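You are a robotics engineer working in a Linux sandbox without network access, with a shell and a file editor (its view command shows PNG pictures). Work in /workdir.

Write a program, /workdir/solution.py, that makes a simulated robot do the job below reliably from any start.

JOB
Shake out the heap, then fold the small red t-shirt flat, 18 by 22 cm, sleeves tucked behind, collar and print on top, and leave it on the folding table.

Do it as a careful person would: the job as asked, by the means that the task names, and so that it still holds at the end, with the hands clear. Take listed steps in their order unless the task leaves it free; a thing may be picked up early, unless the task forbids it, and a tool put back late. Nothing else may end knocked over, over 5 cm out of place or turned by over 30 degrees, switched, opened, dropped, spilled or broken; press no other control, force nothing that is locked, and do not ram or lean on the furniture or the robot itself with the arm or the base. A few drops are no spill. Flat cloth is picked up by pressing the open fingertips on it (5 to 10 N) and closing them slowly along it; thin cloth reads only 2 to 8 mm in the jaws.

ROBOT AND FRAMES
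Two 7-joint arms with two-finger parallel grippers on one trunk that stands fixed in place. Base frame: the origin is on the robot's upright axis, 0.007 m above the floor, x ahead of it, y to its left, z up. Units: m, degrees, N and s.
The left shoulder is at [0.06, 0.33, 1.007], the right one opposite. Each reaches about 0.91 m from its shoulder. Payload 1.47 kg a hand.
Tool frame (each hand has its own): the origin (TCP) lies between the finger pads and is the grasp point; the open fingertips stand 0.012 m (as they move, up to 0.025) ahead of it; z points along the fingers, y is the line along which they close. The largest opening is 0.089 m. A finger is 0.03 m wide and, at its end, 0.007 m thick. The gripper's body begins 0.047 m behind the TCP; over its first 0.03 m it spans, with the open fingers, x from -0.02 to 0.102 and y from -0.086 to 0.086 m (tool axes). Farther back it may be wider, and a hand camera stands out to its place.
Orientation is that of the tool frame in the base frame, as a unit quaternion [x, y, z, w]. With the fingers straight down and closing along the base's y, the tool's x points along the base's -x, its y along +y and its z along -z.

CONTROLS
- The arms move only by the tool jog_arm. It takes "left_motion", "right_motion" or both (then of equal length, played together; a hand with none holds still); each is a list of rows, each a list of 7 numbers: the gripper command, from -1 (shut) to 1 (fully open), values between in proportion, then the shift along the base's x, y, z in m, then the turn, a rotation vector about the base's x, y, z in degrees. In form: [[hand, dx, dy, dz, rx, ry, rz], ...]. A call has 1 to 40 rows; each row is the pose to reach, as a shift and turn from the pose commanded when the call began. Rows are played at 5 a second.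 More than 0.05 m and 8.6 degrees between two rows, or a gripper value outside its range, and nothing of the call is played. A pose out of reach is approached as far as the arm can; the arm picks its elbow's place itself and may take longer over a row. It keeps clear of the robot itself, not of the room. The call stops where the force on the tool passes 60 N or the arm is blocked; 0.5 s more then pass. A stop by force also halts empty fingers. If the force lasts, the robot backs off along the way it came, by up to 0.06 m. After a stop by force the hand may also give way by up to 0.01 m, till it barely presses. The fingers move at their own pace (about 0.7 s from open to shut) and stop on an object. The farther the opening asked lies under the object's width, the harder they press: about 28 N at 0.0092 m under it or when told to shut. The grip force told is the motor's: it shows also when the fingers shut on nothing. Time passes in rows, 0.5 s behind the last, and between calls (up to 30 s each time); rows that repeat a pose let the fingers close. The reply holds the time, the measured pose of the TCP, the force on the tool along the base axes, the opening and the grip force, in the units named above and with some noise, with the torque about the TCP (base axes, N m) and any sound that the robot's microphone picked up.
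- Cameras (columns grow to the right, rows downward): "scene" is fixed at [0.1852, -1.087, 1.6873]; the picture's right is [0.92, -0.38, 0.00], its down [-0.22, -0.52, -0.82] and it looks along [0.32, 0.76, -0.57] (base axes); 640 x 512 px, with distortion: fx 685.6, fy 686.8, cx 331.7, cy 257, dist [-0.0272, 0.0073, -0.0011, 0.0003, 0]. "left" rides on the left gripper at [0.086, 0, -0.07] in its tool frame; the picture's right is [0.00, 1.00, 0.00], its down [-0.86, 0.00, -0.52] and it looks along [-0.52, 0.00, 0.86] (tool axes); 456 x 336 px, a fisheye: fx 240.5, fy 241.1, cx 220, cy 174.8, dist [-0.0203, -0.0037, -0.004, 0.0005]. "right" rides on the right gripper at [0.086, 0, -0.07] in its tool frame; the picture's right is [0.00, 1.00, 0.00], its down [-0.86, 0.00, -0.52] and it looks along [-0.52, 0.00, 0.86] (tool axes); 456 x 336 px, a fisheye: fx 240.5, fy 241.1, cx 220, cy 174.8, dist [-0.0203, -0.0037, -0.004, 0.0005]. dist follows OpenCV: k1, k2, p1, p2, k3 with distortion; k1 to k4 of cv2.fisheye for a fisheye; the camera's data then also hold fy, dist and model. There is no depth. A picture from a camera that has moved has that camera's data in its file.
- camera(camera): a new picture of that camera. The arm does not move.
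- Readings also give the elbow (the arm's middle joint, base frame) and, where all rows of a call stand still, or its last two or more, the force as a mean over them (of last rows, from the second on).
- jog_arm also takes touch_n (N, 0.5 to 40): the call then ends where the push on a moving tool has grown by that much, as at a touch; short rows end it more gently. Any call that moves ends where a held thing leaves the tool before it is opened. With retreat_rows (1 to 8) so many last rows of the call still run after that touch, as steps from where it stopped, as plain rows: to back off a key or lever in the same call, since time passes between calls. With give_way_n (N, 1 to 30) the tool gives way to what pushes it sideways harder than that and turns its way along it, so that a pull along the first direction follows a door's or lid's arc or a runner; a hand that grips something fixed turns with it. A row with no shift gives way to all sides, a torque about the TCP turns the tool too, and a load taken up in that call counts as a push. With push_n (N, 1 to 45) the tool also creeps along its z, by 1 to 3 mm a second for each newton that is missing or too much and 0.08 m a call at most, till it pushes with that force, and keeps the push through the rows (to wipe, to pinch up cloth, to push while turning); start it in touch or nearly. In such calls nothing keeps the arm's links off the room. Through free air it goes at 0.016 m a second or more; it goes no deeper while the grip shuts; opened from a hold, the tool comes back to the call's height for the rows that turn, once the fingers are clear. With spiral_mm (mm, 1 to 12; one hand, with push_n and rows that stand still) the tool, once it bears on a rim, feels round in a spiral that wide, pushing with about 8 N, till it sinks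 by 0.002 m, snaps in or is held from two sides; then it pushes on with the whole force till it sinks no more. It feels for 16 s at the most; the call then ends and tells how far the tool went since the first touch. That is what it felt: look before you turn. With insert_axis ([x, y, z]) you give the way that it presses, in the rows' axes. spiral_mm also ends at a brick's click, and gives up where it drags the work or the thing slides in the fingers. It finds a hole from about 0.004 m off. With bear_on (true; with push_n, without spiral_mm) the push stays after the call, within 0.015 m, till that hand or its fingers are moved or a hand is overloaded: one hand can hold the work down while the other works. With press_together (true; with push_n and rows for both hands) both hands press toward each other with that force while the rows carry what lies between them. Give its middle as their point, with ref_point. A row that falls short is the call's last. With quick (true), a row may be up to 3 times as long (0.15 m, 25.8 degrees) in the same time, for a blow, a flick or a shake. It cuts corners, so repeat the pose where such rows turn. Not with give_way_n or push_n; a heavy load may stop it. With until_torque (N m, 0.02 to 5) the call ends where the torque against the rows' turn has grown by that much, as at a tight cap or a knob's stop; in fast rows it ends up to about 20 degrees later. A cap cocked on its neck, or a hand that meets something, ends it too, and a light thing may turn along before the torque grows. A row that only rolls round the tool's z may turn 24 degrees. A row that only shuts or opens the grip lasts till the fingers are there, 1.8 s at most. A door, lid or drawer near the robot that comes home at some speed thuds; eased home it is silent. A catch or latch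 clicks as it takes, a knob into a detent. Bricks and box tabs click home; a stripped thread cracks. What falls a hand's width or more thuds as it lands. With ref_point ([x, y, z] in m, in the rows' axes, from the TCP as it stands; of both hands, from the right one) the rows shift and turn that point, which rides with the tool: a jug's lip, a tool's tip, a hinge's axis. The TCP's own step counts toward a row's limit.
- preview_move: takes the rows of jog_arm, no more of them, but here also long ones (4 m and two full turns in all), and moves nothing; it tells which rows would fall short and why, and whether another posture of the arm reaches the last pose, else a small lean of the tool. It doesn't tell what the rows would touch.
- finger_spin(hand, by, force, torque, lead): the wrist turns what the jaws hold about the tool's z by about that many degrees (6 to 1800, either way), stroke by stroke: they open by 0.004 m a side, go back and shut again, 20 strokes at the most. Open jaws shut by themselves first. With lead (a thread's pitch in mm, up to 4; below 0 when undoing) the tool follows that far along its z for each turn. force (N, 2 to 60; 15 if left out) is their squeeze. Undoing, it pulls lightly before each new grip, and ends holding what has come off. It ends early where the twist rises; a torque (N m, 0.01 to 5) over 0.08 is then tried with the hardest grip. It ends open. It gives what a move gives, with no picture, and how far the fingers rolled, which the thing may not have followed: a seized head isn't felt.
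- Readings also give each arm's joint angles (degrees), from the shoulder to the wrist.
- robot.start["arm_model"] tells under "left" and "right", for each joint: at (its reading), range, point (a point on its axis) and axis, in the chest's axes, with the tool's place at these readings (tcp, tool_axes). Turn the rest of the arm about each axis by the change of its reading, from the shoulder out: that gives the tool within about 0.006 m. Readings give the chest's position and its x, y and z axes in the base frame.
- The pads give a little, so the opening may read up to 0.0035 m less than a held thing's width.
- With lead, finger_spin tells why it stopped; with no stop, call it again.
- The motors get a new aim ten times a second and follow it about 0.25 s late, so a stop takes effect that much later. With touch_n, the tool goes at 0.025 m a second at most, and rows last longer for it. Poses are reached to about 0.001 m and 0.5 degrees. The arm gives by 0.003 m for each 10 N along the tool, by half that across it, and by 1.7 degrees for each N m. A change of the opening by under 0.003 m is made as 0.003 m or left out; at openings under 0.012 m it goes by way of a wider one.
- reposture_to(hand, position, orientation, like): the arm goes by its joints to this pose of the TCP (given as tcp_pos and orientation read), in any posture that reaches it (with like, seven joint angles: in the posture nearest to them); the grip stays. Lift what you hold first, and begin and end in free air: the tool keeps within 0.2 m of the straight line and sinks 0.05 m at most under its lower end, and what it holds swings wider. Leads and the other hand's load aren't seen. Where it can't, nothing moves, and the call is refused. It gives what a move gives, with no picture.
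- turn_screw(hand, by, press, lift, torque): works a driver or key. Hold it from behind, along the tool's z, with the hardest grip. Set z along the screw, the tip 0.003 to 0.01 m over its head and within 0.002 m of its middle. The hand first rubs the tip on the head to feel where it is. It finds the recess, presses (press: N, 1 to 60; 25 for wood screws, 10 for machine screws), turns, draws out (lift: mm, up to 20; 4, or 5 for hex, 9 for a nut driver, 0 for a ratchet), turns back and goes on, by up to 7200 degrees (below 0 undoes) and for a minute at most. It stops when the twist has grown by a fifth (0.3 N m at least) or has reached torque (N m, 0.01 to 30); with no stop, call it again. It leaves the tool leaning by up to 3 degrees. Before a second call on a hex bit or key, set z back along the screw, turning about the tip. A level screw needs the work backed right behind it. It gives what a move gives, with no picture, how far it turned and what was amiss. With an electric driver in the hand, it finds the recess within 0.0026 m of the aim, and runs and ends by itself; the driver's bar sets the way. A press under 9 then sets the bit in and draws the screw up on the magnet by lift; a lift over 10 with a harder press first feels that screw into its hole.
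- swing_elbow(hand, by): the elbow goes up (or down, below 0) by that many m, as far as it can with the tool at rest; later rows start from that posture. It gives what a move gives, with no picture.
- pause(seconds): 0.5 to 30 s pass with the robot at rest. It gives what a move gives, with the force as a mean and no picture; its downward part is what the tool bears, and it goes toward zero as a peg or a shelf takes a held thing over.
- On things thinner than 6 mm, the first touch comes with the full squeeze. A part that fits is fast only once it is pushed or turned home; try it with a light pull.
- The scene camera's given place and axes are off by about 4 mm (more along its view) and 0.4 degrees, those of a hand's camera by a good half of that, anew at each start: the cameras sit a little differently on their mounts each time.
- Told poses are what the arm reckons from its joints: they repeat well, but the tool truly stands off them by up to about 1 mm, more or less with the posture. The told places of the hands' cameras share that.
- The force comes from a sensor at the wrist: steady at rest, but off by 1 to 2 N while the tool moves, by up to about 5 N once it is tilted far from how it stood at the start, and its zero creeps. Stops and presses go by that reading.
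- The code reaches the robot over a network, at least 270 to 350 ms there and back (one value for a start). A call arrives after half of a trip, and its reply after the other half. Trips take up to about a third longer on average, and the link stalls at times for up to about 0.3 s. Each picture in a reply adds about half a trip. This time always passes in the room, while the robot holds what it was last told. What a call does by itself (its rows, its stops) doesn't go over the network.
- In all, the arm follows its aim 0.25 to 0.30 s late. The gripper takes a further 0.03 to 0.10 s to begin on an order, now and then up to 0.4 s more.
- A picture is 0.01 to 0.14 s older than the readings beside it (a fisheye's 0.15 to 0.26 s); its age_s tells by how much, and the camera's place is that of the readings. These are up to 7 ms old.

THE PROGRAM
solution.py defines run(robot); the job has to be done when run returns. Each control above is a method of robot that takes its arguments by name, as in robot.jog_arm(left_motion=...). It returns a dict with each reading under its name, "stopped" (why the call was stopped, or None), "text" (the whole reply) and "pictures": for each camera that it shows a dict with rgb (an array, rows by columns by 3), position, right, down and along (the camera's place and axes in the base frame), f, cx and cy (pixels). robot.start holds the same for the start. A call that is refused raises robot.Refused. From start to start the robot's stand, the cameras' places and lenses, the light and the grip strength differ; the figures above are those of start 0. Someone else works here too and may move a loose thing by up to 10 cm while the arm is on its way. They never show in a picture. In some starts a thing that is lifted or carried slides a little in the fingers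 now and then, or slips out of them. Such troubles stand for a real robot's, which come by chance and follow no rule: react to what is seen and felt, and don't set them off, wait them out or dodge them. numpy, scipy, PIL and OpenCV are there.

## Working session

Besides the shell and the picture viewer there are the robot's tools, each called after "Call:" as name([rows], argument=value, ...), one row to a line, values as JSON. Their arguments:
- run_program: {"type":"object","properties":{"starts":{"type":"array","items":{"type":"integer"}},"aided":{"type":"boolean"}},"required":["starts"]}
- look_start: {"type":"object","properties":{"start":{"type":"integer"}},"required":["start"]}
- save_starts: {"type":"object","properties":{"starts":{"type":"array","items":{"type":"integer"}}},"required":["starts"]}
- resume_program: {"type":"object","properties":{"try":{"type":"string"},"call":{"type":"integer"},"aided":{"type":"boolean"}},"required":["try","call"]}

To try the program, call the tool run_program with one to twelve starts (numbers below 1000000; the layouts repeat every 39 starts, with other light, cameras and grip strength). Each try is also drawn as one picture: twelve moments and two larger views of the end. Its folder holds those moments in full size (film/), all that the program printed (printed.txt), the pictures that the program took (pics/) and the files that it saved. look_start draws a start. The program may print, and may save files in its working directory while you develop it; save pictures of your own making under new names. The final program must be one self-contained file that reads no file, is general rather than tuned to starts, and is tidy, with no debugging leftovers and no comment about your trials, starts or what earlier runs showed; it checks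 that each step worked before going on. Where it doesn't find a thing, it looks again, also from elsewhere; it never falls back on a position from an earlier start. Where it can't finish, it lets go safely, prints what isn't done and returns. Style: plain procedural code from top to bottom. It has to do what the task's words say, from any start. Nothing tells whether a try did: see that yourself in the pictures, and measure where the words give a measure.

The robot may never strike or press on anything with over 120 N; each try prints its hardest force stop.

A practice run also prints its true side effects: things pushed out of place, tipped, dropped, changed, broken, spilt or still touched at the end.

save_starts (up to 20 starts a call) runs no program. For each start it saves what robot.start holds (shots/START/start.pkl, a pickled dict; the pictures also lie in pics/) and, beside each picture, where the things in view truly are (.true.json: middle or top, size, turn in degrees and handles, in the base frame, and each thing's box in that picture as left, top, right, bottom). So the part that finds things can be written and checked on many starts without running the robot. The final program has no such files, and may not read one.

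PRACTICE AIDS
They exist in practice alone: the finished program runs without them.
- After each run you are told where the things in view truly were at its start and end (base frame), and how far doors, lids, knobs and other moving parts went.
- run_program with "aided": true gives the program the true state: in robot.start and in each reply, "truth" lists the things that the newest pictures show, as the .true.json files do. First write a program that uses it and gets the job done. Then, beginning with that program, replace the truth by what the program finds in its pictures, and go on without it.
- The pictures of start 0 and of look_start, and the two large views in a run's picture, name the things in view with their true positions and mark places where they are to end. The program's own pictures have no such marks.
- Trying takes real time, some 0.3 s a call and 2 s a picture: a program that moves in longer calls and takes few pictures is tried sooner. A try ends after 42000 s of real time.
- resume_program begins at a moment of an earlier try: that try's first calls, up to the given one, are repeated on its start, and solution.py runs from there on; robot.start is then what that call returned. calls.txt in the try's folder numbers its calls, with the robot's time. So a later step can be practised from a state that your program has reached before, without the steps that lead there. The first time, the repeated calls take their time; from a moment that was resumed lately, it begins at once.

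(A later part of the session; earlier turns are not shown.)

```bash
cd /workdir/dev; cat parts/10_motion.py
```

```text
import itertools

import cv2
import numpy as np
from scipy import ndimage
from scipy.spatial import cKDTree
from scipy.spatial.transform import Rotation

HANDS = ("left", "right")
OTHER = {"left": "right", "right": "left"}
SIDE = {"left": 1.0, "right": -1.0}
UP = np.array([0.0, 0.0, 1.0])

# All work is planned in the table's frame: z up from its top, x toward the wall, y to the left.
FRONT, BACK, RIGHT, LEFT = -0.197, 0.40, -0.348, 0.64
FURNITURE = np.array([
    [[FRONT, -1.5, -1.0], [1.0, 1.0, 0.0]],        # table and washer
    [[0.07, 0.205, 0.0], [1.0, 1.0, 0.35]],        # towel warmer
    [[0.055, 0.19, 0.28], [1.0, 1.0, 0.365]],      # its upper edge, which the forearms pass
    [[0.025, 0.23, 0.13], [0.08, 0.26, 0.27]],     # its handle
    [[0.19, -1.5, 0.51], [1.0, 0.06, 1.0]],        # shelf with its load
    [[0.27, -1.5, 0.42], [1.0, 0.0, 0.52]],        # shelf brackets
    [[0.33, 0.06, 0.0], [1.0, 0.25, 0.25]],        # plug and cord
    [[0.40, -1.5, -1.0], [1.0, 1.0, 2.0]],         # back wall
    [[-2.0, 0.645, -1.0], [1.0, 1.0, 2.0]],        # side wall
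    [[-0.72, 0.595, 0.05], [-0.15, 0.7, 0.44]],    # towel rail
])
WRIST_REACH = 0.632
HAND_CAMERA = np.array([0.086, 0.0, -0.07])
SHUT, WIDE = -1.0, 1.0
BRISK = {"step": 0.09, "swing": 20.0}
FASTEST = {"step": 0.149, "swing": 25.5}

rig = {}


# ---------------------------------------------------------------- geometry

def unit(v):
    v = np.asarray(v, float)
    return v / (np.linalg.norm(v, axis=-1, keepdims=True) + 1e-12)


def heading(degrees):
    return np.array([np.cos(np.radians(degrees)), np.sin(np.radians(degrees))])


def bearing(v):
    return np.degrees(np.arctan2(v[1], v[0]))


def wrap(degrees):
    return (degrees + 180) % 360 - 180


def across(v):
    return np.array([-v[1], v[0]])


def at(xy, z):
    return np.array([xy[0], xy[1], z])


def turn(vector):
    """Rotation matrix of a rotation vector in radians."""
    return cv2.Rodrigues(np.asarray(vector, float))[0]


def turn_between(start, end):
    return cv2.Rodrigues(end @ start.T)[0].ravel()


def fingers_down(yaw, tilt=0.0):
    """Tool axes with the camera on the side `yaw` and the fingertips swung that way by `tilt`."""
    return turn(np.radians(yaw) * UP) @ turn([0, -np.radians(tilt), 0]) @ np.diag([1.0, -1.0, -1.0])


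def to_table(point):
    return (np.asarray(point, float) - rig["origin"]) @ rig["axes"]


def set_frame(yaw, origin):
    """Fix the table's frame and express the arm model in it."""
    rig["yaw"], rig["axes"], rig["origin"] = yaw, turn(np.radians(yaw) * UP), np.asarray(origin, float)
    start = rig["start"]
    chest, chest_axes = np.array(start["chest position"]), np.array(start["chest axes"])
    spin = chest_axes @ rig["axes"]
    for hand in HANDS:
        model = start["arm_model"][hand]
        rig[hand] = {
            "at": np.array(model["at"]),
            "range": np.array(model["range"]),
            "point": to_table(chest + np.array(model["point"]) @ chest_axes),
            "axis": unit(np.array(model["axis"]) @ spin),
            "tcp": to_table(chest + np.array(model["tcp"]) @ chest_axes),
            "tool": Rotation.from_matrix((np.array(model["tool_axes"]) @ spin).T).as_matrix(),
        }
    rig["room"] = FURNITURE.copy()
    rig["room"][-1, 0, 1] = max(FURNITURE[-1, 0, 1], shoulder("left")[1] + 0.149)  # the upright arm clears the rail


# ---------------------------------------------------------------- arm model

def shoulder(hand):
    return rig[hand]["point"][0]


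def arm_pose(hand, joints):
    """TCP, tool axes, joint points and joint axes at these joint angles."""
    arm = rig[hand]
    spin, shift = np.eye(3), np.zeros(3)
    points, axes = np.empty((7, 3)), np.empty((7, 3))
    for i, angle in enumerate(np.radians(joints - arm["at"])):
        points[i], axes[i] = spin @ arm["point"][i] + shift, spin @ arm["axis"][i]
        spin = spin @ turn(arm["axis"][i] * angle)
        shift = points[i] - spin @ arm["point"][i]
    return spin @ arm["tcp"] + shift, spin @ arm["tool"], points, axes


def whirl(joints):
    """Grows as the shoulder nears the posture in which it would spin round."""
    return abs(joints[2]) - 1.2 * abs(joints[1])


def follow(hand, joints, point, tool, spare=0):
    """Joint angles after a short step to a pose, or None where the arm can't take it."""
    low, high = rig[hand]["range"].T + np.array([[1], [-1]]) * (2 + 12 * spare)
    low[2], high[2], high[3], low[5] = (-70, 70, 148, 0) if spare else (-85, 85, 158, -10)
    low, high, before = np.minimum(low, joints - 0.5), np.maximum(high, joints + 0.5), joints
    joints = joints * np.resize([0.993, 1], 7)  # the controller lets the rolling joints relax
    for _ in range(14):
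        tcp, now, points, axes = arm_pose(hand, joints)
        error = np.concatenate([point - tcp, 0.3 * turn_between(now, tool)])
        if error @ error < 0.001 ** 2:
            calm = whirl(joints) < max(55 - 10 * spare, whirl(before)) and np.abs(joints - before)[:4].max() < 45
            return joints if calm and np.all((joints > low) & (joints < high)) else None
        jacobian = np.vstack([np.cross(axes, tcp - points).T, 0.3 * axes.T])
        step = np.degrees(jacobian.T @ np.linalg.solve(jacobian @ jacobian.T + 1e-4 * np.eye(6), error))
        joints = joints + step * min(1, 7 / np.abs(step).max())
    return None


def gripper_balls(tcp, tool, grip):
    """Spheres (x, y, z, radius) that enclose a gripper's body, its camera and its fingers."""
    spread = 0.018 * (grip + 1)
    body = np.array([[0, 0, -0.25, 0.05], [0, 0, -0.18, 0.05], [0, 0, -0.115, 0.055], [0, 0.05, -0.07, 0.032],
                     [0, -0.05, -0.07, 0.032], [0.095, 0, -0.08, 0.025], [0, spread, 0, 0.025], [0, -spread, 0, 0.025]])
    centres = tcp + body[:, :3] @ tool.T
    centres[-2:, 2] = centres[-2:, 2].clip(0.06)  # the fingers may touch the table, but nothing else
    return np.column_stack([centres, body[:, 3]])


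def arm_balls(hand, joints, grip=SHUT):
    """Spheres that enclose an arm with its gripper."""
    tcp, tool, points, axes = arm_pose(hand, joints)
    side, root, elbow, wrist = SIDE[hand], points[0], points[3], points[4]
    upper, fore = points[2] - root, side * axes[4]
    centres = [root - 0.11 * UP, root, root - 0.07 * side * axes[1], root + 0.4 * upper - 0.04 * side * axes[1],
               root + 0.7 * upper, elbow, elbow + 0.08 * side * axes[3], wrist + 0.27 * fore + 0.04 * side * axes[3],
               wrist + 0.18 * fore, wrist + 0.09 * fore, wrist, wrist - 0.06 * side * axes[5]]
    radii = [0.06, 0.06, 0.055, 0.07, 0.055, 0.055, 0.05, 0.065, 0.045, 0.055, 0.045, 0.045]
    return np.vstack([np.column_stack([centres, radii]), gripper_balls(tcp, tool, grip)])


def room_gap(balls):
    centres = balls[:, None, :3]
    outside = np.maximum(np.maximum(rig["room"][:, 0] - centres, centres - rig["room"][:, 1]), 0)
    return (np.linalg.norm(outside, axis=2) - balls[:, 3:]).min()


def arms_gap(one, two):
    return (np.linalg.norm(one[:, None, :3] - two[:, :3], axis=2) - one[:, 3:] - two[:, 3]).min()


def wrist_span(hand, point, tool):
    """How far from its shoulder the wrist has to be for this pose."""
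    back = shoulder(hand) - point + 0.247 * tool[:, 2]
    along = back @ tool[:, 2]
    return np.hypot(along, np.sqrt(max(back @ back - along ** 2, 0)) - 0.076)


def leaned(hand, point, tool):
    """The tool axes, swung away from the shoulder just as far as it takes to reach the point."""
    axis = unit(np.cross(point - shoulder(hand), UP))
    for angle in np.radians(np.arange(0, 86, 1.5)):
        swung = turn(axis * angle) @ tool
        if wrist_span(hand, point, swung) <= WRIST_REACH:
            break
    return swung


def outward(hand, point):
    return bearing(point[:2] - shoulder(hand)[:2])


def relaxed(hand, point, yaw=None):
    """Tool axes for carrying cloth: fingers down, swung out when far from the shoulder and in when near."""
    tool = fingers_down(outward(hand, point) if yaw is None else yaw)
    lean = np.interp(wrist_span(hand, point, tool), [0.15, 0.3, 0.42, 0.9], [-30, 0, 0, 70])
    return turn(np.radians(lean) * unit(np.cross(point - shoulder(hand), UP))) @ tool


# ---------------------------------------------------------------- motion

def grip_for(opening):
    return opening / 0.0445 - 1


def note(reply):
    rig["now"] = {**rig["now"], **reply}
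    return reply


def tcp_of(hand):
    return to_table(rig["now"][hand + "_tcp_pos"])


def tool_of(hand):
    return rig["axes"].T @ Rotation.from_quat(rig["now"][hand + "_orientation"]).as_matrix()


def force_of(hand):
    return np.array(rig["now"][hand + "_wrist_force"]) @ rig["axes"]


def posture():
    """Both arms as they stand: the state from which a motion is planned."""
    return {hand: {"point": tcp_of(hand), "tool": tool_of(hand), "grip": rig["grip"][hand],
                   "joints": np.array(rig["now"][hand + "_joint angles"])} for hand in HANDS}


def plan(ways, begin=None, step=0.045, swing=8.0, margin=0.012):
    """Rows along waypoints (point, tool, grip[, least rows]) per hand; None if out of reach or too tight.

    From a state marked "spare", which the arms will only roughly have, wider margins are kept."""
    state = dict(begin or posture())
    spare = state.get("spare", 0)
    balls = {hand: arm_balls(hand, state[hand]["joints"], state[hand]["grip"]) for hand in HANDS}
    room = {hand: min(margin + 0.006 * spare, room_gap(balls[hand]) - 0.002) for hand in ways}
    between = min(margin + 0.005 * spare, arms_gap(balls["left"], balls["right"]) - 0.002)
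    rows = []
    for goals in zip(*ways.values()):
        before, legs, count = dict(state), {}, 1
        for hand, (point, tool, grip, *least) in zip(ways, goals):
            shift = np.zeros(3) if point is None else point - before[hand]["point"]
            tool = before[hand]["tool"] if tool is None else tool
            if point is not None:
                tool = leaned(hand, point, tool)
            spin = turn_between(before[hand]["tool"], tool)
            legs[hand] = shift, spin, 0.0 if grip is None else grip - before[hand]["grip"]
            count = max(count, np.linalg.norm(shift) / step, np.degrees(np.linalg.norm(spin)) / swing, *least)
        count = int(np.ceil(count))
        for share in np.arange(1, count + 1) / count:
            for hand, (shift, spin, squeeze) in legs.items():
                point, tool = before[hand]["point"] + share * shift, turn(share * spin) @ before[hand]["tool"]
                joints = follow(hand, state[hand]["joints"], point, tool, spare)
                if joints is None:
                    rig["why"] = hand, "reach", point
                    return None
                grip = before[hand]["grip"] + share * squeeze
                balls[hand] = arm_balls(hand, joints, grip)
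                if room_gap(balls[hand]) < room[hand]:
                    rig["why"] = hand, "room", point
                    return None
                state[hand] = {"point": point, "tool": tool, "joints": joints, "grip": grip}
            if arms_gap(balls["left"], balls["right"]) < between:
                rig["why"] = "arms", point
                return None
            rows.append({**state, "moving": tuple(ways)})
    return rows


def play(rows, **options):
    """Send planned rows, forty a call; the last reply tells whether they were stopped."""
    hands = [hand for hand in HANDS if any(hand in row["moving"] for row in rows)]
    origin = posture()
    for done in range(0, len(rows), 40):
        batch = rows[done:done + 40]
        motions = {hand + "_motion": [
            [float(np.clip(row[hand]["grip"], SHUT, WIDE)),
             *(rig["axes"] @ (row[hand]["point"] - origin[hand]["point"])).tolist(),
             *np.degrees(rig["axes"] @ turn_between(origin[hand]["tool"], row[hand]["tool"])).tolist()]
            for row in batch] for hand in hands}
        reply = note(rig["robot"].jog_arm(**motions, **options))
        origin = batch[-1]
        for hand in hands:
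            rig["grip"][hand] = origin[hand]["grip"]
        if reply["stopped"]:
            break
    return reply


def together(*steps):
    """Waypoints per hand from steps that give one waypoint for each hand."""
    return {hand: [step[hand] for step in steps] for hand in steps[0]}


def chain(stages, begin=None, **pace):
    """Rows of several plans played one after the other; None if one of them fails."""
    rows = []
    for ways in stages:
        more = plan(ways, rows[-1] if rows else begin, **pace)
        if more is None:
            return None
        rows += more
    return rows


def route(goals, begin=None, detours=0):
    """Brisk rows that take empty hands to their goals, at once or by turns: straight, over an arch or by a detour."""
    begin = begin or posture()
    for attempt in range(2 + detours):
        ways = {hand: [goal] for hand, goal in goals.items()}
        for hand in goals if attempt else ():
            middle = at((begin[hand]["point"] + goals[hand][0]) / 2, 0.34)
            if middle[0] > -0.15:
                middle[1] = min(middle[1], 0.0)
            if attempt > 1:
                middle = begin[hand]["point"] + rig["luck"].uniform([-0.25, -0.25, -0.05], [0.1, 0.2, 0.2])
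            for either in (OTHER[hand], hand):
                away = middle[:2] - shoulder(either)[:2]
                middle = at(middle[:2] + unit(away) * max(0.0, 0.3 - np.linalg.norm(away)), max(middle[2], 0.14))
            ways[hand].insert(0, (middle, relaxed(hand, middle), None))
        singly = [{hand: way} for hand, way in ways.items()]
        for stages in [[ways], singly, singly[::-1]][:2 * len(ways) - 1]:
            rows = chain(stages, begin, **BRISK)
            if rows:
                return rows
    return None


def first(options):
    return next(filter(None, options), None)


def plain_posture(hand, point, tool):
    """Joint angles that reach a pose with the arm's rolling joints at ease; None if there are none."""
    joints = np.array([0, 0, 0, 90, 0, 90, 0.0])
    joints[0] = wrap(outward(hand, point) - outward(hand, arm_pose(hand, joints)[0])) * rig[hand]["axis"][0, 2]
    tcp, axes = arm_pose(hand, joints)[:2]
    for share in (0.25, 0.5, 0.75, 1):
        if joints is not None:
            joints = follow(hand, joints, tcp + share * (point - tcp), turn(share * turn_between(axes, tool)) @ axes)
    return joints


def clear_by_joints(hand, goal):
    """Whether the arm keeps off the room and the other arm while its joints turn evenly to these angles."""
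    state = posture()
    other = arm_balls(OTHER[hand], state[OTHER[hand]]["joints"])
    gaps = [min(room_gap(balls), arms_gap(balls, other))
            for balls in (arm_balls(hand, joints, WIDE) for joints in np.linspace(state[hand]["joints"], goal, 20))]
    return min(gaps) > min(0.02, gaps[0] - 0.002)


def unwind(hand, point, tool):
    """Go to a pose by the joints, ending in or near the arm's plain posture; tells whether that could be done."""
    plain, joints = plain_posture(hand, point, tool), posture()[hand]["joints"]
    for share in () if plain is None else (0, 0.3, 0.5):
        goal = follow(hand, plain + share * (joints - plain), point, tool)
        if goal is not None and clear_by_joints(hand, goal):
            pose = {"position": (rig["axes"] @ point + rig["origin"]).tolist(),
                    "orientation": Rotation.from_matrix(rig["axes"] @ tool).as_quat().tolist()}
            try:
                return not note(rig["robot"].reposture_to(hand=hand, like=goal.tolist(), **pose))["stopped"]
            except rig["robot"].Refused:
                break
    return False
```

```bash
cd /workdir/dev; cat parts/40_shaking.py
```

```text
# ---------------------------------------------------------------- shaking out

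HEM_CORNERS = np.multiply(HALF_CUT["hem"], [[1, 1], [1, -1]])
OUTWARD_STROKES = {hand: np.array([-0.025, 0.035 * SIDE[hand]]) for hand in HANDS}


def shake_rows(hands, begin, stroke):
    middle = np.mean([begin[hand]["point"] for hand in hands], axis=0)
    steps = [{hand: (middle + 0.96 * (begin[hand]["point"] - middle) - drop * UP, None, None) for hand in hands}
             for drop in (stroke, 0, stroke, 0, 0)]
    return plan(together(*steps), begin, **FASTEST)


def shake(hands):
    """Jerk the hanging shirt up and down."""
    rows = first(shake_rows(hands, posture(), stroke) for stroke in (0.13, 0.08, 0.04, 0.0))
    perform(rows, "shake the shirt", quick=True)
    check_hold(hands)


def trail_rows(hand, begin):
    """Rows that hang the shirt from one hand, and rows that then draw it along the table toward the far arm."""
    held, side = begin[hand]["point"], SIDE[rig["far"]]
    lift = at(held[:2] - 0.03 * heading(outward(hand, held)), max(held[2], 0.15))
    for half, z, toward, x in itertools.product((0.23, 0.15), (0.54, 0.45), (side, -side), (-0.07, -0.1)):
        ys = np.array([0.03 - half, 0.11 - half, half]) * toward - 0.05
        poses = [(point, relaxed(hand, point), None) for point in np.column_stack([[x] * 3, ys, [z, z - 0.09, 0.045]])]
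        up = plan({hand: [(lift, None, None, 2), poses[0]]}, begin, **BRISK)
        out = up and plan({hand: poses[1:]}, up[-1], **BRISK)
        if out and shake_rows([hand], up[-1], 0.08):
            return up, out
    return None, None


def leave_drawn_out(hand, rows):
    """Let go at the end of a draw. The shirt's trailing end, which hung lowest, is the one to take next."""
    way = unit((rows[-1][hand]["point"] - rows[0][hand]["point"])[:2])
    rig.update(tried=[], draws=rig["draws"] + 1, promising=-way, leftward=None)
    let_go([hand], {hand: 0.04 * way})


def shake_by_one_hand(hand):
    up, out = trail_rows(hand, posture())
    perform(up, "lift the shirt", quick=True)
    shake([hand])
    perform(out, "draw the shirt out", quick=True)
    leave_drawn_out(hand, out)


def span_of(state):
    """The line from the right hand to the left: its middle, the way it faces and its length."""
    left, right = state["left"]["point"][:2], state["right"]["point"][:2]
    return (left + right) / 2, wrap(bearing(left - right) - 90), np.linalg.norm(left - right)


def yaw_of(tool):
    """The side that the camera would be on if the fingers were swung straight down."""
    return np.degrees(np.arctan2(tool[1, 0] + tool[0, 1], tool[0, 0] - tool[1, 1]))


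def both_hands(begin, middle, facing, gap, z):
    """Waypoints at the ends of a level line; the hands turn along with it as far as is easy."""
    step = {}
    for hand in HANDS:
        point = at(middle + SIDE[hand] * gap / 2 * heading(facing + 90), z)
        yaw = yaw_of(begin[hand]["tool"]) + facing - span_of(begin)[1]
        yaw = outward(hand, point) + np.clip(wrap(yaw - outward(hand, point)), -75, 75)
        step[hand] = point, relaxed(hand, point, yaw), None
    return step


def stretch_rows(begin, gap):
    middle, facing, _ = span_of(begin)
    return plan(together(both_hands(begin, middle, facing, gap, begin["left"]["point"][2])), begin, step=0.01)


def hoist_rows(begin):
    """Rows that lift two pinches and turn the shirt to hang along the table's front, with room to stretch it."""
    middle, facing, gap = span_of(begin)
    goals = (-0.11, -0.06), (-0.14, -0.02), (-0.13, -0.1), (-0.2, -0.06), (-0.08, -0.14)
    for lead, goal in itertools.product((0.0, 0.2), goals):
        steps = [both_hands(begin, middle + max(share, lead) * (goal - middle), (1 - share) * facing, gap,
                            0.13 + 0.3 * share ** 0.6) for share in np.linspace(0, 1, 3 + int(abs(facing) / 25))]
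        rows = plan(together(*steps), begin, **BRISK)
        if rows and stretch_rows(rows[-1], 0.52):
            return rows
    return None


def stretch():
    """Draw the hands apart until the cloth between them is just taut."""
    perform(first(stretch_rows(posture(), gap) for gap in (0.52, 0.48, 0.42)), "stretch the shirt", touch_n=3)
    check_hold(HANDS)


def fling_rows(begin, end, travel, depth, backswing):
    """Rows to the start of a swing, and the swing that throws the shirt out and lays it down."""
    gap = span_of(begin)[2] - 0.008
    ahead = np.minimum([0.24] * 6 + [0.23, 0.17, 0.11, 0.06, 0], travel)
    ahead[:3] -= backswing * np.array([1, 1, 0.55])
    heights = 0.04 + np.array([0.39, 0.41, 0.38, 0.32, 0.43, 0.36, 0.22, 0.11, 0.05, 0.01, 0]) * min(1, depth / 0.38)
    steps = [both_hands(begin, end + [x, 0], 0, gap, z) for x, z in zip(ahead, heights)]
    ready = plan(together(both_hands(begin, end + [travel - 0.4 * backswing, 0], 0, gap, heights[0])), begin, **BRISK)
    swing = ready and plan(together(*steps), ready[-1], **FASTEST)
    return (ready, swing) if swing and len(swing) == len(steps) else None


def awkwardness(places):
    """How far these places lie beyond where the hands can pinch: over the table's end or by the towel warmer."""
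    beyond = np.maximum(-0.31 - places[:, 1], places[:, 1] - np.interp(places[:, 0], [-0.1, 0], [0.2, 0.12]))
    return 100 * (beyond.clip(0) ** 2).sum()


def lay_sites(gap, depth, xs, wanted):
    """Where the hands may end a throw and how far they travel back in it, best first.

    The `wanted` points of the hanging shirt should land where they are easy to pinch."""
    half, sites = np.array([0, gap / 2]), []
    for x, y, travel in itertools.product(xs, np.arange(-0.2, 0.08, 0.01), np.arange(0, 0.25, 0.02)):
        end = np.array([x, y])
        if all(np.linalg.norm(at(end + [travel, 0] + SIDE[hand] * half, min(depth + 0.09, 0.47)) - shoulder(hand)) < 0.89
               for hand in HANDS):
            cost = awkwardness(end + np.vstack([wanted, half, -half])) - travel - 0.7 * x - 0.1 * SIDE[rig["far"]] * y
            sites.append((cost, end, travel))
    return [site[1:] for site in sorted(sites, key=lambda site: site[0])]


def hung(grips, points):
    """Points of the cut when the shirt hangs from two grips: how far below them and to the left of their middle."""
    along = unit(grips[0] - grips[1])
    below = across(along) * np.sign(([0.22, 0.0] - grips[0]) @ across(along) + 1e-9)
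    return (points - (grips[0] + grips[1]) / 2) @ np.column_stack([below, along])


def slide_rows(x):
    """Rows that shift both hands toward the wall, just over the table, with the shirt's edge between them."""
    begin = posture()
    middle, facing, gap = span_of(begin)
    steps = [both_hands(begin, middle + (shift, 0), facing, gap, 0.042) for shift in (x / 2, x)]
    return plan(together(*steps), begin, margin=0.004)


def make_sure_it_landed():
    """If none of the thrown shirt is seen beyond the hands, draw it further onto the table, lest it slide off."""
    x, landed = span_of(posture())[0][0], np.zeros_like(ON_TABLE)
    for camera in ("scene", *HANDS):
        landed |= shirt_cells(photograph(camera)) & ON_TABLE & (MAP[..., 0] > x + 0.06)
        if area_of(landed) > 0.012:
            return
    log("short landing", area_of(landed))
    inward = np.arange(-0.06 - x, 0.02, -0.02)
    if len(inward):
        perform(first(slide_rows(shift) for shift in inward), "get the shirt onto the table")


def shake_by_both_hands(grips, may_keep):
    """Lift, stretch and shake the pinched shirt and throw it out flat; `grips` are the held points of the cut, if known.

    A shirt thrown by unknown or opposite corners lands doubled; then the far hand may keep its hold for the next throw."""
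    perform(hoist_rows(posture()), "lift the shirt", quick=True)
    check_hold(HANDS)
    stretch()
    shake(HANDS)
    stretch()
    gap = span_of(posture())[2]
    known = grips is not None and abs(np.linalg.norm(grips[0] - grips[1]) - gap) < 0.08
    by_hem = known and grips[:, 0].min() < 0.12
    by_edge = hung(grips, CUT)[:, 0].min() > -0.07 if known else gap < 0.39
    by_sleeves = not by_hem and not by_edge and (known or not may_keep)
    to_front = by_edge or by_sleeves and far_reach(0.12, 0.155) < 0.87
    last = by_hem and by_edge and ([0.22, 0.0] - grips[0]) @ across(grips[0] - grips[1]) < 0
    if known:
        depth, wanted = max(hung(grips, CUT)[:, 0].max(), 0.27), hung(grips, CUT if last else HEM_CORNERS)
    else:
        depth, wanted = np.interp(gap, [0.38, 0.46], [0.38, 0.29]), [(0.25, 0.2), (0.25, -0.2)]
    sites = lay_sites(gap, depth, (-0.125, -0.14) if to_front else (-0.115,), wanted)
    throws = (fling_rows(posture(), *site, depth, backswing)
              for some in (sites[:12], sites[12:]) for backswing in (0.22, 0.14, 0.05) for site in some)
    ready, swing = first(throws) or (None, None)
    perform(ready, "carry the shirt", quick=True)
    perform(swing, "lay the shirt out", quick=True)
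    log("laid", gap, known, last, span_of(swing[3])[0] - span_of(swing[-1])[0], span_of(swing[-1])[:2])
    rows = to_front and slide_rows(-0.03)
    if rows:
        perform(rows, "draw the shirt smooth")
    make_sure_it_landed()
    rig.update(draws=0, promising=np.array([-0.3, SIDE[rig["far"]]] if last else [1.0, 0.0]),
               leftward=unit(grips[0] - grips[1])[0] if known and by_edge else None)
    let_go([rig["near"]] if may_keep and (not known or by_hem and gap > 0.46) else HANDS, OUTWARD_STROKES)


def put_down(shaking):
    """After a setback: open the hands. A shirt that is being shaken is drawn out along the table first."""
    keeper = first(hand for hand in (rig["near"], rig["far"]) if shaking and holds(hand) and tcp_of(hand)[2] > 0.08)
    others = [hand for hand in HANDS if hand != keeper and rig["grip"][hand] < 0.9]
    if others:
        play(leaving_rows(others))
    if keeper:
        rows = first(route({OTHER[keeper]: pose}) for pose in parking_poses(OTHER[keeper]))
        if rows:
            play(rows, quick=True)
        up, out = trail_rows(keeper, posture())
        if up:
            play(up + out, quick=True)
            return leave_drawn_out(keeper, out)
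        low = at(np.clip(tcp_of(keeper)[:2], (-0.08, -0.2), (0.1, 0.05)), 0.06)
        rows = plan({keeper: [(low, relaxed(keeper, low), None)]}, margin=0.0)
        if rows:
            play(rows, quick=True)
        play(leaving_rows([keeper]))


def crowding(left, right):
    """0 where both hands can pinch at these points with ease, up to 1 where they hardly can, more where not."""
    shares = np.linspace(0, 1, 12)[:, None]
    arms = [point + shares * (shoulder(hand)[:2] - point) for hand, point in zip(HANDS, (left, right))]
    reach = max(np.linalg.norm(arm[0] - arm[-1]) for arm in arms)
    apart = np.linalg.norm(arms[0][:, None] - arms[1], axis=2)
    passing = min(apart[-1].min(), apart[:, -1].min())
    warmer = np.linalg.norm(np.maximum([0.05, 0.21] - np.vstack(arms), 0), axis=1).min()
    crossed = abs(wrap(bearing(left - right) - 90 + rig["yaw"]))
    return max(0, (reach - 0.82) / 0.05, (0.15 - apart.min()) / 0.16, (0.21 - passing) / 0.09, (0.12 - warmer) / 0.05,
               (crossed - 70) / 50)


def far_reach(x, aside):
    """How far it is from the far shoulder to a place of a thrown shirt, `aside` of its middle toward the far arm."""
    return np.linalg.norm([x, SIDE[rig["far"]] * aside - 0.07] - shoulder(rig["far"])[:2])


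def throws_needed(grips):
    """About how many throws have to follow one by these grips, until the shirt lies flat on its face.

    It lands so when each hand holds the hem's corner of its own side, and sideways when thrown by the side that belongs
    to the near hand. Other throws are of use if they put a corner of the hem where the far hand can take it."""
    side = SIDE[rig["far"]]
    (far_at_hem, near_at_hem), (far_y, near_y) = (grips[:, 0] < 0.12)[::int(side)], side * grips[::int(side), 1]
    crossing = np.interp(far_reach(-0.125, -0.16), [0.78, 0.82, 0.86, 0.92], [0, 0.8, 1.3, 3])
    gets_ahead = far_reach(0.12, 0.155) < 0.85
    if far_at_hem and near_at_hem:
        off = np.linalg.norm(HEM_CORNERS[:, None] - grips, axis=2).min(0).max()
        return min(4 * off, 0.6) + (0 if far_y > near_y else 1.1 + crossing)
    if not far_at_hem and not near_at_hem:
        if abs(far_y - near_y) < 0.36:
            return 4.2
        return (1.1 if gets_ahead else 2.7) if far_y > near_y else (2.6 if gets_ahead else 3.7)
    if far_y * near_y < 0.015:
        return 2.9 if far_at_hem else 4.0 + 0.4 * crossing
    overhang = -6 * hung(grips, CUT)[:, 0].min()
    if far_at_hem:
        return overhang + (1.4 if far_y > 0 else 0.75 + 1.3 * max(crossing - 1, 0))
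    return overhang + (0.8 + crossing if far_y > 0 else 2.5 + 1.6 * crossing)


def corner_spots(view, lie):
    """Places to pinch at the corners of the lying shirt, with the point of the cut there and a measure of doubt.

    What the far hand still holds is among them, and is surer than any new pinch."""
    spots, mirror = [], [1, -1 if lie["face_up"] else 1]
    for corner, inward, bend in corners_of(view["shirt"]):
        grip = on_cut(lie, corner)
        near = np.linalg.norm(lie["rim"] - corner, axis=1) < 0.05
        doubt = 0.4 * (1 - lie["match"][near].mean()) + 4 * min(SPREAD[0].query(grip)[0], 0.1) if lie["sure"] else 0
        depth = np.interp(bend, [45, 65], [0.018, 0.009]) if lie["sure"] or not rig["draws"] else 0.018
        point = np.maximum(corner + depth * inward, SAFELY_ON)
        if view["shirt"][cell_of(point)]:
            spots.append({"point": point, "closing": bearing(inward), "opening": 0.04, "held": False,
                          "grip": on_cut(lie, point) * mirror, "doubt": doubt + max(0, 1 - bend / 70)})
    if holds(rig["far"]):
        point = tcp_of(rig["far"])[:2]
        grip = on_cut(lie, point) * mirror
        for corner in HEM_CORNERS:
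            grip = 0.96 * corner if np.linalg.norm(grip - corner) < 0.11 else grip
        spots = [spot for spot in spots if np.linalg.norm(spot["point"] - point) > 0.17]
        spots.append({"point": point, "held": True, "grip": grip, "doubt": -0.8})
    return spots


def making_way(begin, spot):
    """Rows that carry the near hand's pinch round to where it lets the far hand take and lift its spot."""
    near, far = rig["near"], rig["far"]
    held = begin[near]["point"][:2]
    start = bearing(held - spot["point"])
    radius = np.clip(0.85 * np.linalg.norm(held - spot["point"]), 0.22, 0.3)
    for angle in sorted(SIDE[near] * np.array([-20, 10, 40, 70, 95]), key=lambda angle: abs(angle - start)):
        arc = [at(spot["point"] + radius * heading(angle), 0.11) for angle in np.linspace(start, angle, 4)[1:]]
        if arc[-1][1] > RIGHT - 0.08 and crowding(**{near: arc[-1][:2], far: spot["point"]}) < 0.6:
            rows = plan({near: [(at(held - 0.01 * heading(outward(near, held)), 0.07), None, None)]
                         + [(point, relaxed(near, point), None) for point in arc]}, begin, step=0.06, swing=20)
            if rows and (hoist_rows(rows[-1]) if spot["held"] else approach({far: spot}, hoist_rows, rows[-1], tries=4)):
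                return rows
    return None


def pinch_pair(view, pair):
    """Pinch two corners, at once or one after the other; False, with nothing moved, if neither can be done."""
    near, far = rig["near"], rig["far"]
    free = {hand: spot for hand, spot in pair.items() if not spot["held"]}
    way = crowding(pair["left"]["point"], pair["right"]["point"]) < 1 and approach(free, hoist_rows)
    if way:
        pinch(view, free, way)
        return True
    way = approach({near: pair[near]}, lambda state: making_way(state, pair[far]), tries=2)
    if way:
        pinch(view, {near: pair[near]}, way)
        perform(making_way(posture(), pair[far]), "make way for the other hand", quick=True)
        if far in free:
            pinch(view, {far: pair[far]}, approach({far: pair[far]}, hoist_rows))
    return bool(way)


def pair_cost(left, right, sure):
    """The lower, the sooner a throw by these two spots leads to the shirt lying flat; infinite if it is of no use.

    Of a shirt whose cut can't be made out, the ends of a long draw are worth a throw, and so is a corner that has
    fallen forward from between two such ends."""
    apart = np.linalg.norm(left["point"] - right["point"])
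    cost = left["doubt"] + right["doubt"] + 0.4 * min(1, crowding(left["point"], right["point"]))
    if sure and apart > 0.17:
        grips = np.array([left["grip"], right["grip"]])
        repeats = sum(np.abs(grips - earlier).max() < 0.08 for earlier in rig["tried"][-4:])
        return cost + throws_needed(grips) + 0.3 * repeats ** 2
    if rig["draws"] and apart > max(0.43 - 0.06 * rig["draws"], 0.25):
        return cost - 4 * apart
    held, free = (left, right) if left["held"] else (right, left)
    forward = free["point"][0] - held["point"][0]
    if held["held"] and forward > 0.1 + 0.25 * free["doubt"] and free["doubt"] < 0.25 and 0.18 < apart < 0.45:
        return cost + 5 - 2 * forward
    return np.inf


def draw_cost(spot, middle, sure):
    """The like for drawing the shirt out by one spot, which then ends up in the far hand."""
    if sure and spot["grip"][0] < 0.06:
        return spot["doubt"] + 4.1 - 0.4 * np.sign(SIDE[rig["far"]] * spot["grip"][1]) - 0.15 * len(rig["tried"])
    return spot["doubt"] + 5.6 - 4 * (spot["point"] - middle) @ rig["promising"]


def shake_out(view, lie):
    """One round of shaking, by the most promising corners that the hands can take.

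    A shapeless shirt is hung from one corner and drawn out long; after that it is thrown by two corners."""
    near, far, spots = rig["near"], rig["far"], corner_spots(view, lie)
    middle = MAP[view["shirt"]].mean(0)
    options = [(draw_cost(spot, middle, lie["sure"]), [spot]) for spot in spots if not spot["held"]]
    pairs = itertools.product(*[[spot for spot in spots if (hand == far if spot["held"] else pinch_tools(hand, spot))]
                                for hand in HANDS])
    options += [(pair_cost(left, right, lie["sure"]), [left, right]) for left, right in pairs]
    options.sort(key=lambda option: option[0] + rig["luck"].random() * (0.1 + 0.5 * rig["setbacks"]))
    for cost, chosen in options:
        if cost == np.inf or holds(far) and (cost > options[0][0] + 0.8 or not any(spot["held"] for spot in chosen)):
            break
        if len(chosen) == 2:
            closing = bearing(chosen[0]["point"] - chosen[1]["point"])
            grips = np.array([spot["grip"] for spot in chosen]) if lie["sure"] else None
            log("pair", cost, chosen[0]["point"], chosen[1]["point"], grips, "held" * bool(holds(far)))
            if pinch_pair(view, {hand: {**spot, "closing": closing} for hand, spot in zip(HANDS, chosen)}):
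                rig["tried"] += [grips] * lie["sure"]
                return shake_by_both_hands(grips, not any(spot["held"] for spot in chosen))
        else:
            way = approach({near: chosen[0]}, lambda state: trail_rows(near, state)[1], tries=4)
            log("single", cost, chosen[0]["point"], bool(way))
            if way:
                pinch(view, {near: chosen[0]}, way)
                return shake_by_one_hand(near)
    if not holds(far):
        raise Hindered("found no corner of the shirt within reach")
    return let_go([far], OUTWARD_STROKES)
```

```bash
cd /workdir/dev; cat xdev.py; cat xexp.py; cat e16.py; cat ew.py; cat kb.py; cat sub.py
```

```text
# ================= development harness
import pickle, time, builtins
def print(*a,**k):
    with open('log.txt','a') as f: builtins.print(*a,**k,file=f)
def short(v):
    if isinstance(v,np.ndarray): return str(v.round(3).tolist()) if v.size<=4 else '.'
    if isinstance(v,(float,np.floating)): return f'{v:.3f}'
    if isinstance(v,dict): return '{'+' '.join(f'{k}:{short(x)}' for k,x in v.items())+'}'
    if isinstance(v,(list,tuple)): return '('+' '.join(map(short,v))+')' if len(v)<6 else '.'
    return str(v)[:40]
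def log(*a): print('  ',*map(short,a))
def status(tag=''):
    r=rig['now']
    print(f"{r['t']:.0f}s/{time.time()-rig['w']:.0f}",tag,*[f"{h[0]}{short(tcp_of(h))}w{r[h+'_gripper_width']*1000:.1f}" for h in HANDS if rig['grip'][h]<0])
def traced(*names):
    for n in names:
        def w(*a,_f=globals()[n],_n=n,**k):
            try: return _f(*a,**k)
            finally: status(_n)
        globals()[n]=w
class Spy:
    def __init__(s,r): s.r=r; s.start=r.start; s.Refused=r.Refused
    def __getattr__(s,n): return getattr(s.r,n)
    def jog_arm(s,**k):
        t=rig['now']['t']; r=s.r.jog_arm(**k); keep=lambda d:{a:b for a,b in d.items() if a.startswith(('left_','right_')) or a in('t','stopped')}
        with open('jogs.pk','ab') as f: pickle.dump((keep(rig['now']),k,keep(r)),f)
        if r['stopped'] and 'as was asked' not in r['stopped']: print('  STOPPED',r['stopped'])
        for l in r['text'].split('\n'):
            if l and not l.startswith(('t:','left_','right_','chest','left joints','right joints','stops so','hardest','stopped in')): print('  >',l)
        return r
    def reposture_to(s,**k):
        print('  reposture',k['hand'],rig['now'][k['hand']+'_joint angles'],np.round(k['like']),rig['now']['t']); r=s.r.reposture_to(**k); print('    ->',r[k['hand']+'_joint angles'],r['t'],r['stopped']); return r
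    def camera(s,camera):
        r=s.r.camera(camera=camera); rig['n']+=1
        if 'axes' not in rig: return r
        t=[t for t in r.get('truth',[]) if 'shirt' in t['name']]
        rig['truth']={k:(to_table(v) if k in('centre','corners','own_corners','neck') else v) for k,v in t[0].items()} if t else None
        tag='scene' if camera=='scene' else 'top' if tcp_of(camera)[2]>0.35 else 'near'
        pickle.dump(dict(pic=r['pictures'][camera],R=rig['axes'],o=rig['origin'],truth=rig['truth'],tag=tag,memo=rig.get('memo'),start={k:rig['start'][k] for k in('arm_model','chest position','chest axes')},r={k:v for k,v in rig['now'].items() if k not in('pictures','text','arm_model')}),open(f"s{rig['n']:03d}_{tag}_{camera}.pkl",'wb'))
        if tag=='top': print(f"== s{rig['n']:03d} {rig['now']['t']:.0f}s",rig['truth'] and rig['truth']['lies_open'],rig['truth'] and round(rig['truth'].get('top_z',0)-rig['origin'][2],3))
        return r
class Cap(Exception): pass
_step,_find,_run=next_step,find_table,run
def next_step(attempt):
    rig['memo']=dict(attempt)
    if rig['now']['t']>(CAP2 if attempt['lie'] else CAP1) or time.time()-rig['w']>WALL+(400 if attempt['lie'] else 0): look(-0.07); raise Cap()
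    return _step(attempt)
def find_table():
    if 'flat' in dir(rig['robot'].r):
        set_frame(YAW,ORG); rig["near"], rig["far"] = sorted(HANDS, key=lambda hand: np.linalg.norm(shoulder(hand)[:2] - [0, -0.05]))
        for h in(rig['far'],rig['near']): turn_camera_out(h)
        feel_table(rig['start']['pictures'])
    else: _find()
    log('frame',NO,rig['yaw']-YAW,(rig['origin']-ORG)@rig['axes'])
def run(robot):
    global YAW,ORG,NO
    NO=min(DEV,key=lambda i:np.linalg.norm(np.array(DEV[i][2])-robot.start.get('left_tcp_pos',0)))
    YAW,ORG,_=DEV[NO]; rig.update(n=0,w=time.time(),why=None); variant()
    try: _run(Spy(robot))
    except Cap: print('CAP')
    except Exception:
        import traceback; print(traceback.format_exc()[-900:])
traced('pinch','stretch','let_go')

def close_look(c,dy=0.0,z=0.30):
    near=rig['near']
    def poses():
        for dx,yaw in itertools.product((0,-0.04,0.04),(0,-30,30)):
            tool=fingers_down(yaw,39-np.degrees(np.arctan2(0.15+dx,z)))
            yield at(c+[dx,dy],z)-tool@HAND_CAMERA,tool,WIDE
    rows=first(route({near:p}) for p in poses()); perform(rows and rows+2*rows[-1:],'look closely',quick=True)
    v=photograph(near); t=rig['truth']; print(f"  close s{rig['n']:03d} {rig['now']['t']:.0f}s",t and round(t.get('top_z',0)-rig['origin'][2],3)); return {**v,'shirt':shirt_cells(v)}
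CAP1,CAP2,WALL=900,1100,6000
def variant(): pass
_flaw=flaw_of
def flaw_of(*a):
    photograph('scene'); f=_flaw(*a); print('done' if not f else 'Not',f); return f
CAP1,CAP2,WALL=250,450,6000
def variant(): pass
_flaw=flaw_of
def flaw_of(*a):
    photograph('scene'); f=_flaw(*a); print('done' if not f else 'Not',f); return f
"""kinematic benchmark of the fold stage: kb.py seeds..."""
from feas import *
import dv,time
from fake import Fake
out=[]; VERB=os.environ.get('V')
def lg(*a):
    if a[0]=='goal': out.append(str((100*a[1]['hem']).round()))
    if a[0]=='stroke' and min(a[1:] or [0])<0.02: out.append('(0)')
    if a[0]=='no pat': out.append('p')
    if a[0]=='carry':
        ok=a[-1] is True; s=list(a[1].values())[0]
        out.append(('.' if not VERB else '\n   '+('D' if s[2] is None else f'S{s[2]}')+str(a[2])+str([x if isinstance(x,str) else x.round(2).tolist() for x in a[-1] or ()])) if not ok else f'D{len(a[1])}' if s[2] is None else 'F' if len(a[1])==1 else f' S{s[2]}/{a[2][0]}')
dv.log=lg; dv.photograph=lambda c:None; dv.local_shift=lambda *a:(rng.normal(0,0.003,2),0)
if VERB=='2':
    import collections; CNT=collections.Counter(); _fo=dv.follow; LAST={}
    def fo(h,j,*a):
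        LAST['j']=j; return _fo(h,j,*a)
    dv.follow=fo
    def tracer(n):
        f=getattr(dv,n)
        def w(*a,**k):
            r=f(*a,**k)
            if not r: CNT[n[:4]+':'+'/'.join(x[:5] for x in rig['why'] if isinstance(x,str))+(str((LAST['j'][[1,2,3,5]]/20).round().astype(int)*20) if 'reach' in rig['why'][:2][1:2] and len(rig['why'])==3 else '') if len(rig['why'])==3 else n[:4]+':arms']+=1
            return r
        setattr(dv,n,w)
    for n in('route','descent','carrying'): tracer(n)
    def lg2(*a):
        lg(*a)
        if a[0]=='carry': out.append('' if a[-1] is True else str(CNT.most_common(4))); CNT.clear()
    dv.log=lg2
for seed in map(int,sys.argv[1:]):
    i=seed%39; rng=np.random.default_rng(seed); setup(i); out.clear(); t=time.time()
    rob=Fake(i); rob.r.update({k:np.array(v).tolist() for k,v in rig['now'].items()}); rig.update(robot=rob,now=dict(rob.r))
    lie=dict(hem=np.array([rng.uniform(-0.20,-0.15),rng.uniform(-0.13,-0.07)]),angle=rng.uniform(-10,8),size=1)
    if os.environ.get("SIDEWAYS"):
        sg=SIDE[rig["far"]]*int(os.environ["SIDEWAYS"]); g=np.array([(0.008,-sg*0.148),(0.312,-sg*0.236)])[::int(sg)]; gap=np.linalg.norm(g[0]-g[1]); W=hung(g,CUT); site=lay_sites(gap,W[:,0].max(),(-0.125,-0.14),W)[0]; out.append(str(site[0].round(2))+str(site[1]))
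        a=90-bearing(g[0]-g[1]); lie=dict(hem=site[0]+[-0.04,0]-spun(g.mean(0),a),angle=a+rng.normal(0,3),size=1)
    def see(poly):
        view_from(FRONT-0.03,np.clip(placed(lie,[.21,0])[1]+(0,0,.15,-.1)[rig['setbacks']%4],-0.17,0.1)); return ideal(lie,poly)
    try:
        v=see(CUT); sp=flap_spots(v,lie)
        for s in sp:
            try: fold_flap(v,s)
            except Hindered as e: out.append('<'+str(e)[:30]+'>'); put_down(False)
            see(CUT)
        for k in range(0 if os.environ.get("FLAPS") else 5):
            v=see(dv.STRIP*[1,0.93])
            try:
                if fold_in_half(v,lie,(0.01,0.19,0.233) if k else (0.01,)): break
                g=swivel(v,lie,(0.01,0.19,0.233)); a=g['angle']+rng.normal(0,3.5)
                lie=dict(hem=placed(g,[.21,0])+rng.normal(0,0.01,2)-0.21*heading(a),angle=a,size=1); rig['setbacks']=0
            except Hindered as e: out.append('<'+str(e)[-20:]+'>'); put_down(False); rig['setbacks']+=1
        else: out.append('FAIL')
        see(CUT); [pat(placed(lie,[0.11+a,0]),lie["angle"]+90) for a in (0.07,0.02,-0.03,-0.075)]; see(CUT)
    except Hindered as e: out.append('!!'+str(e))
    print(seed,round(rig['yaw']),''.join(out),f'{time.time()-t:.0f}s',flush=True)
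def sub(f,a,b):
    s=open(f).read(); assert s.count(a)==1,(f,a,s.count(a)); open(f,'w').write(s.replace(a,b))
def cut(f,a,b,new):
    s=open(f).read(); i=s.index(a); j=s.index(b,i+1) if b else len(s); open(f,'w').write(s[:i]+new+s[j:])
M,V,R,H,S,F=['parts/'+n+'.py' for n in('10_motion','20_vision','25_shirt','30_handling','40_shaking','50_folding')]
```

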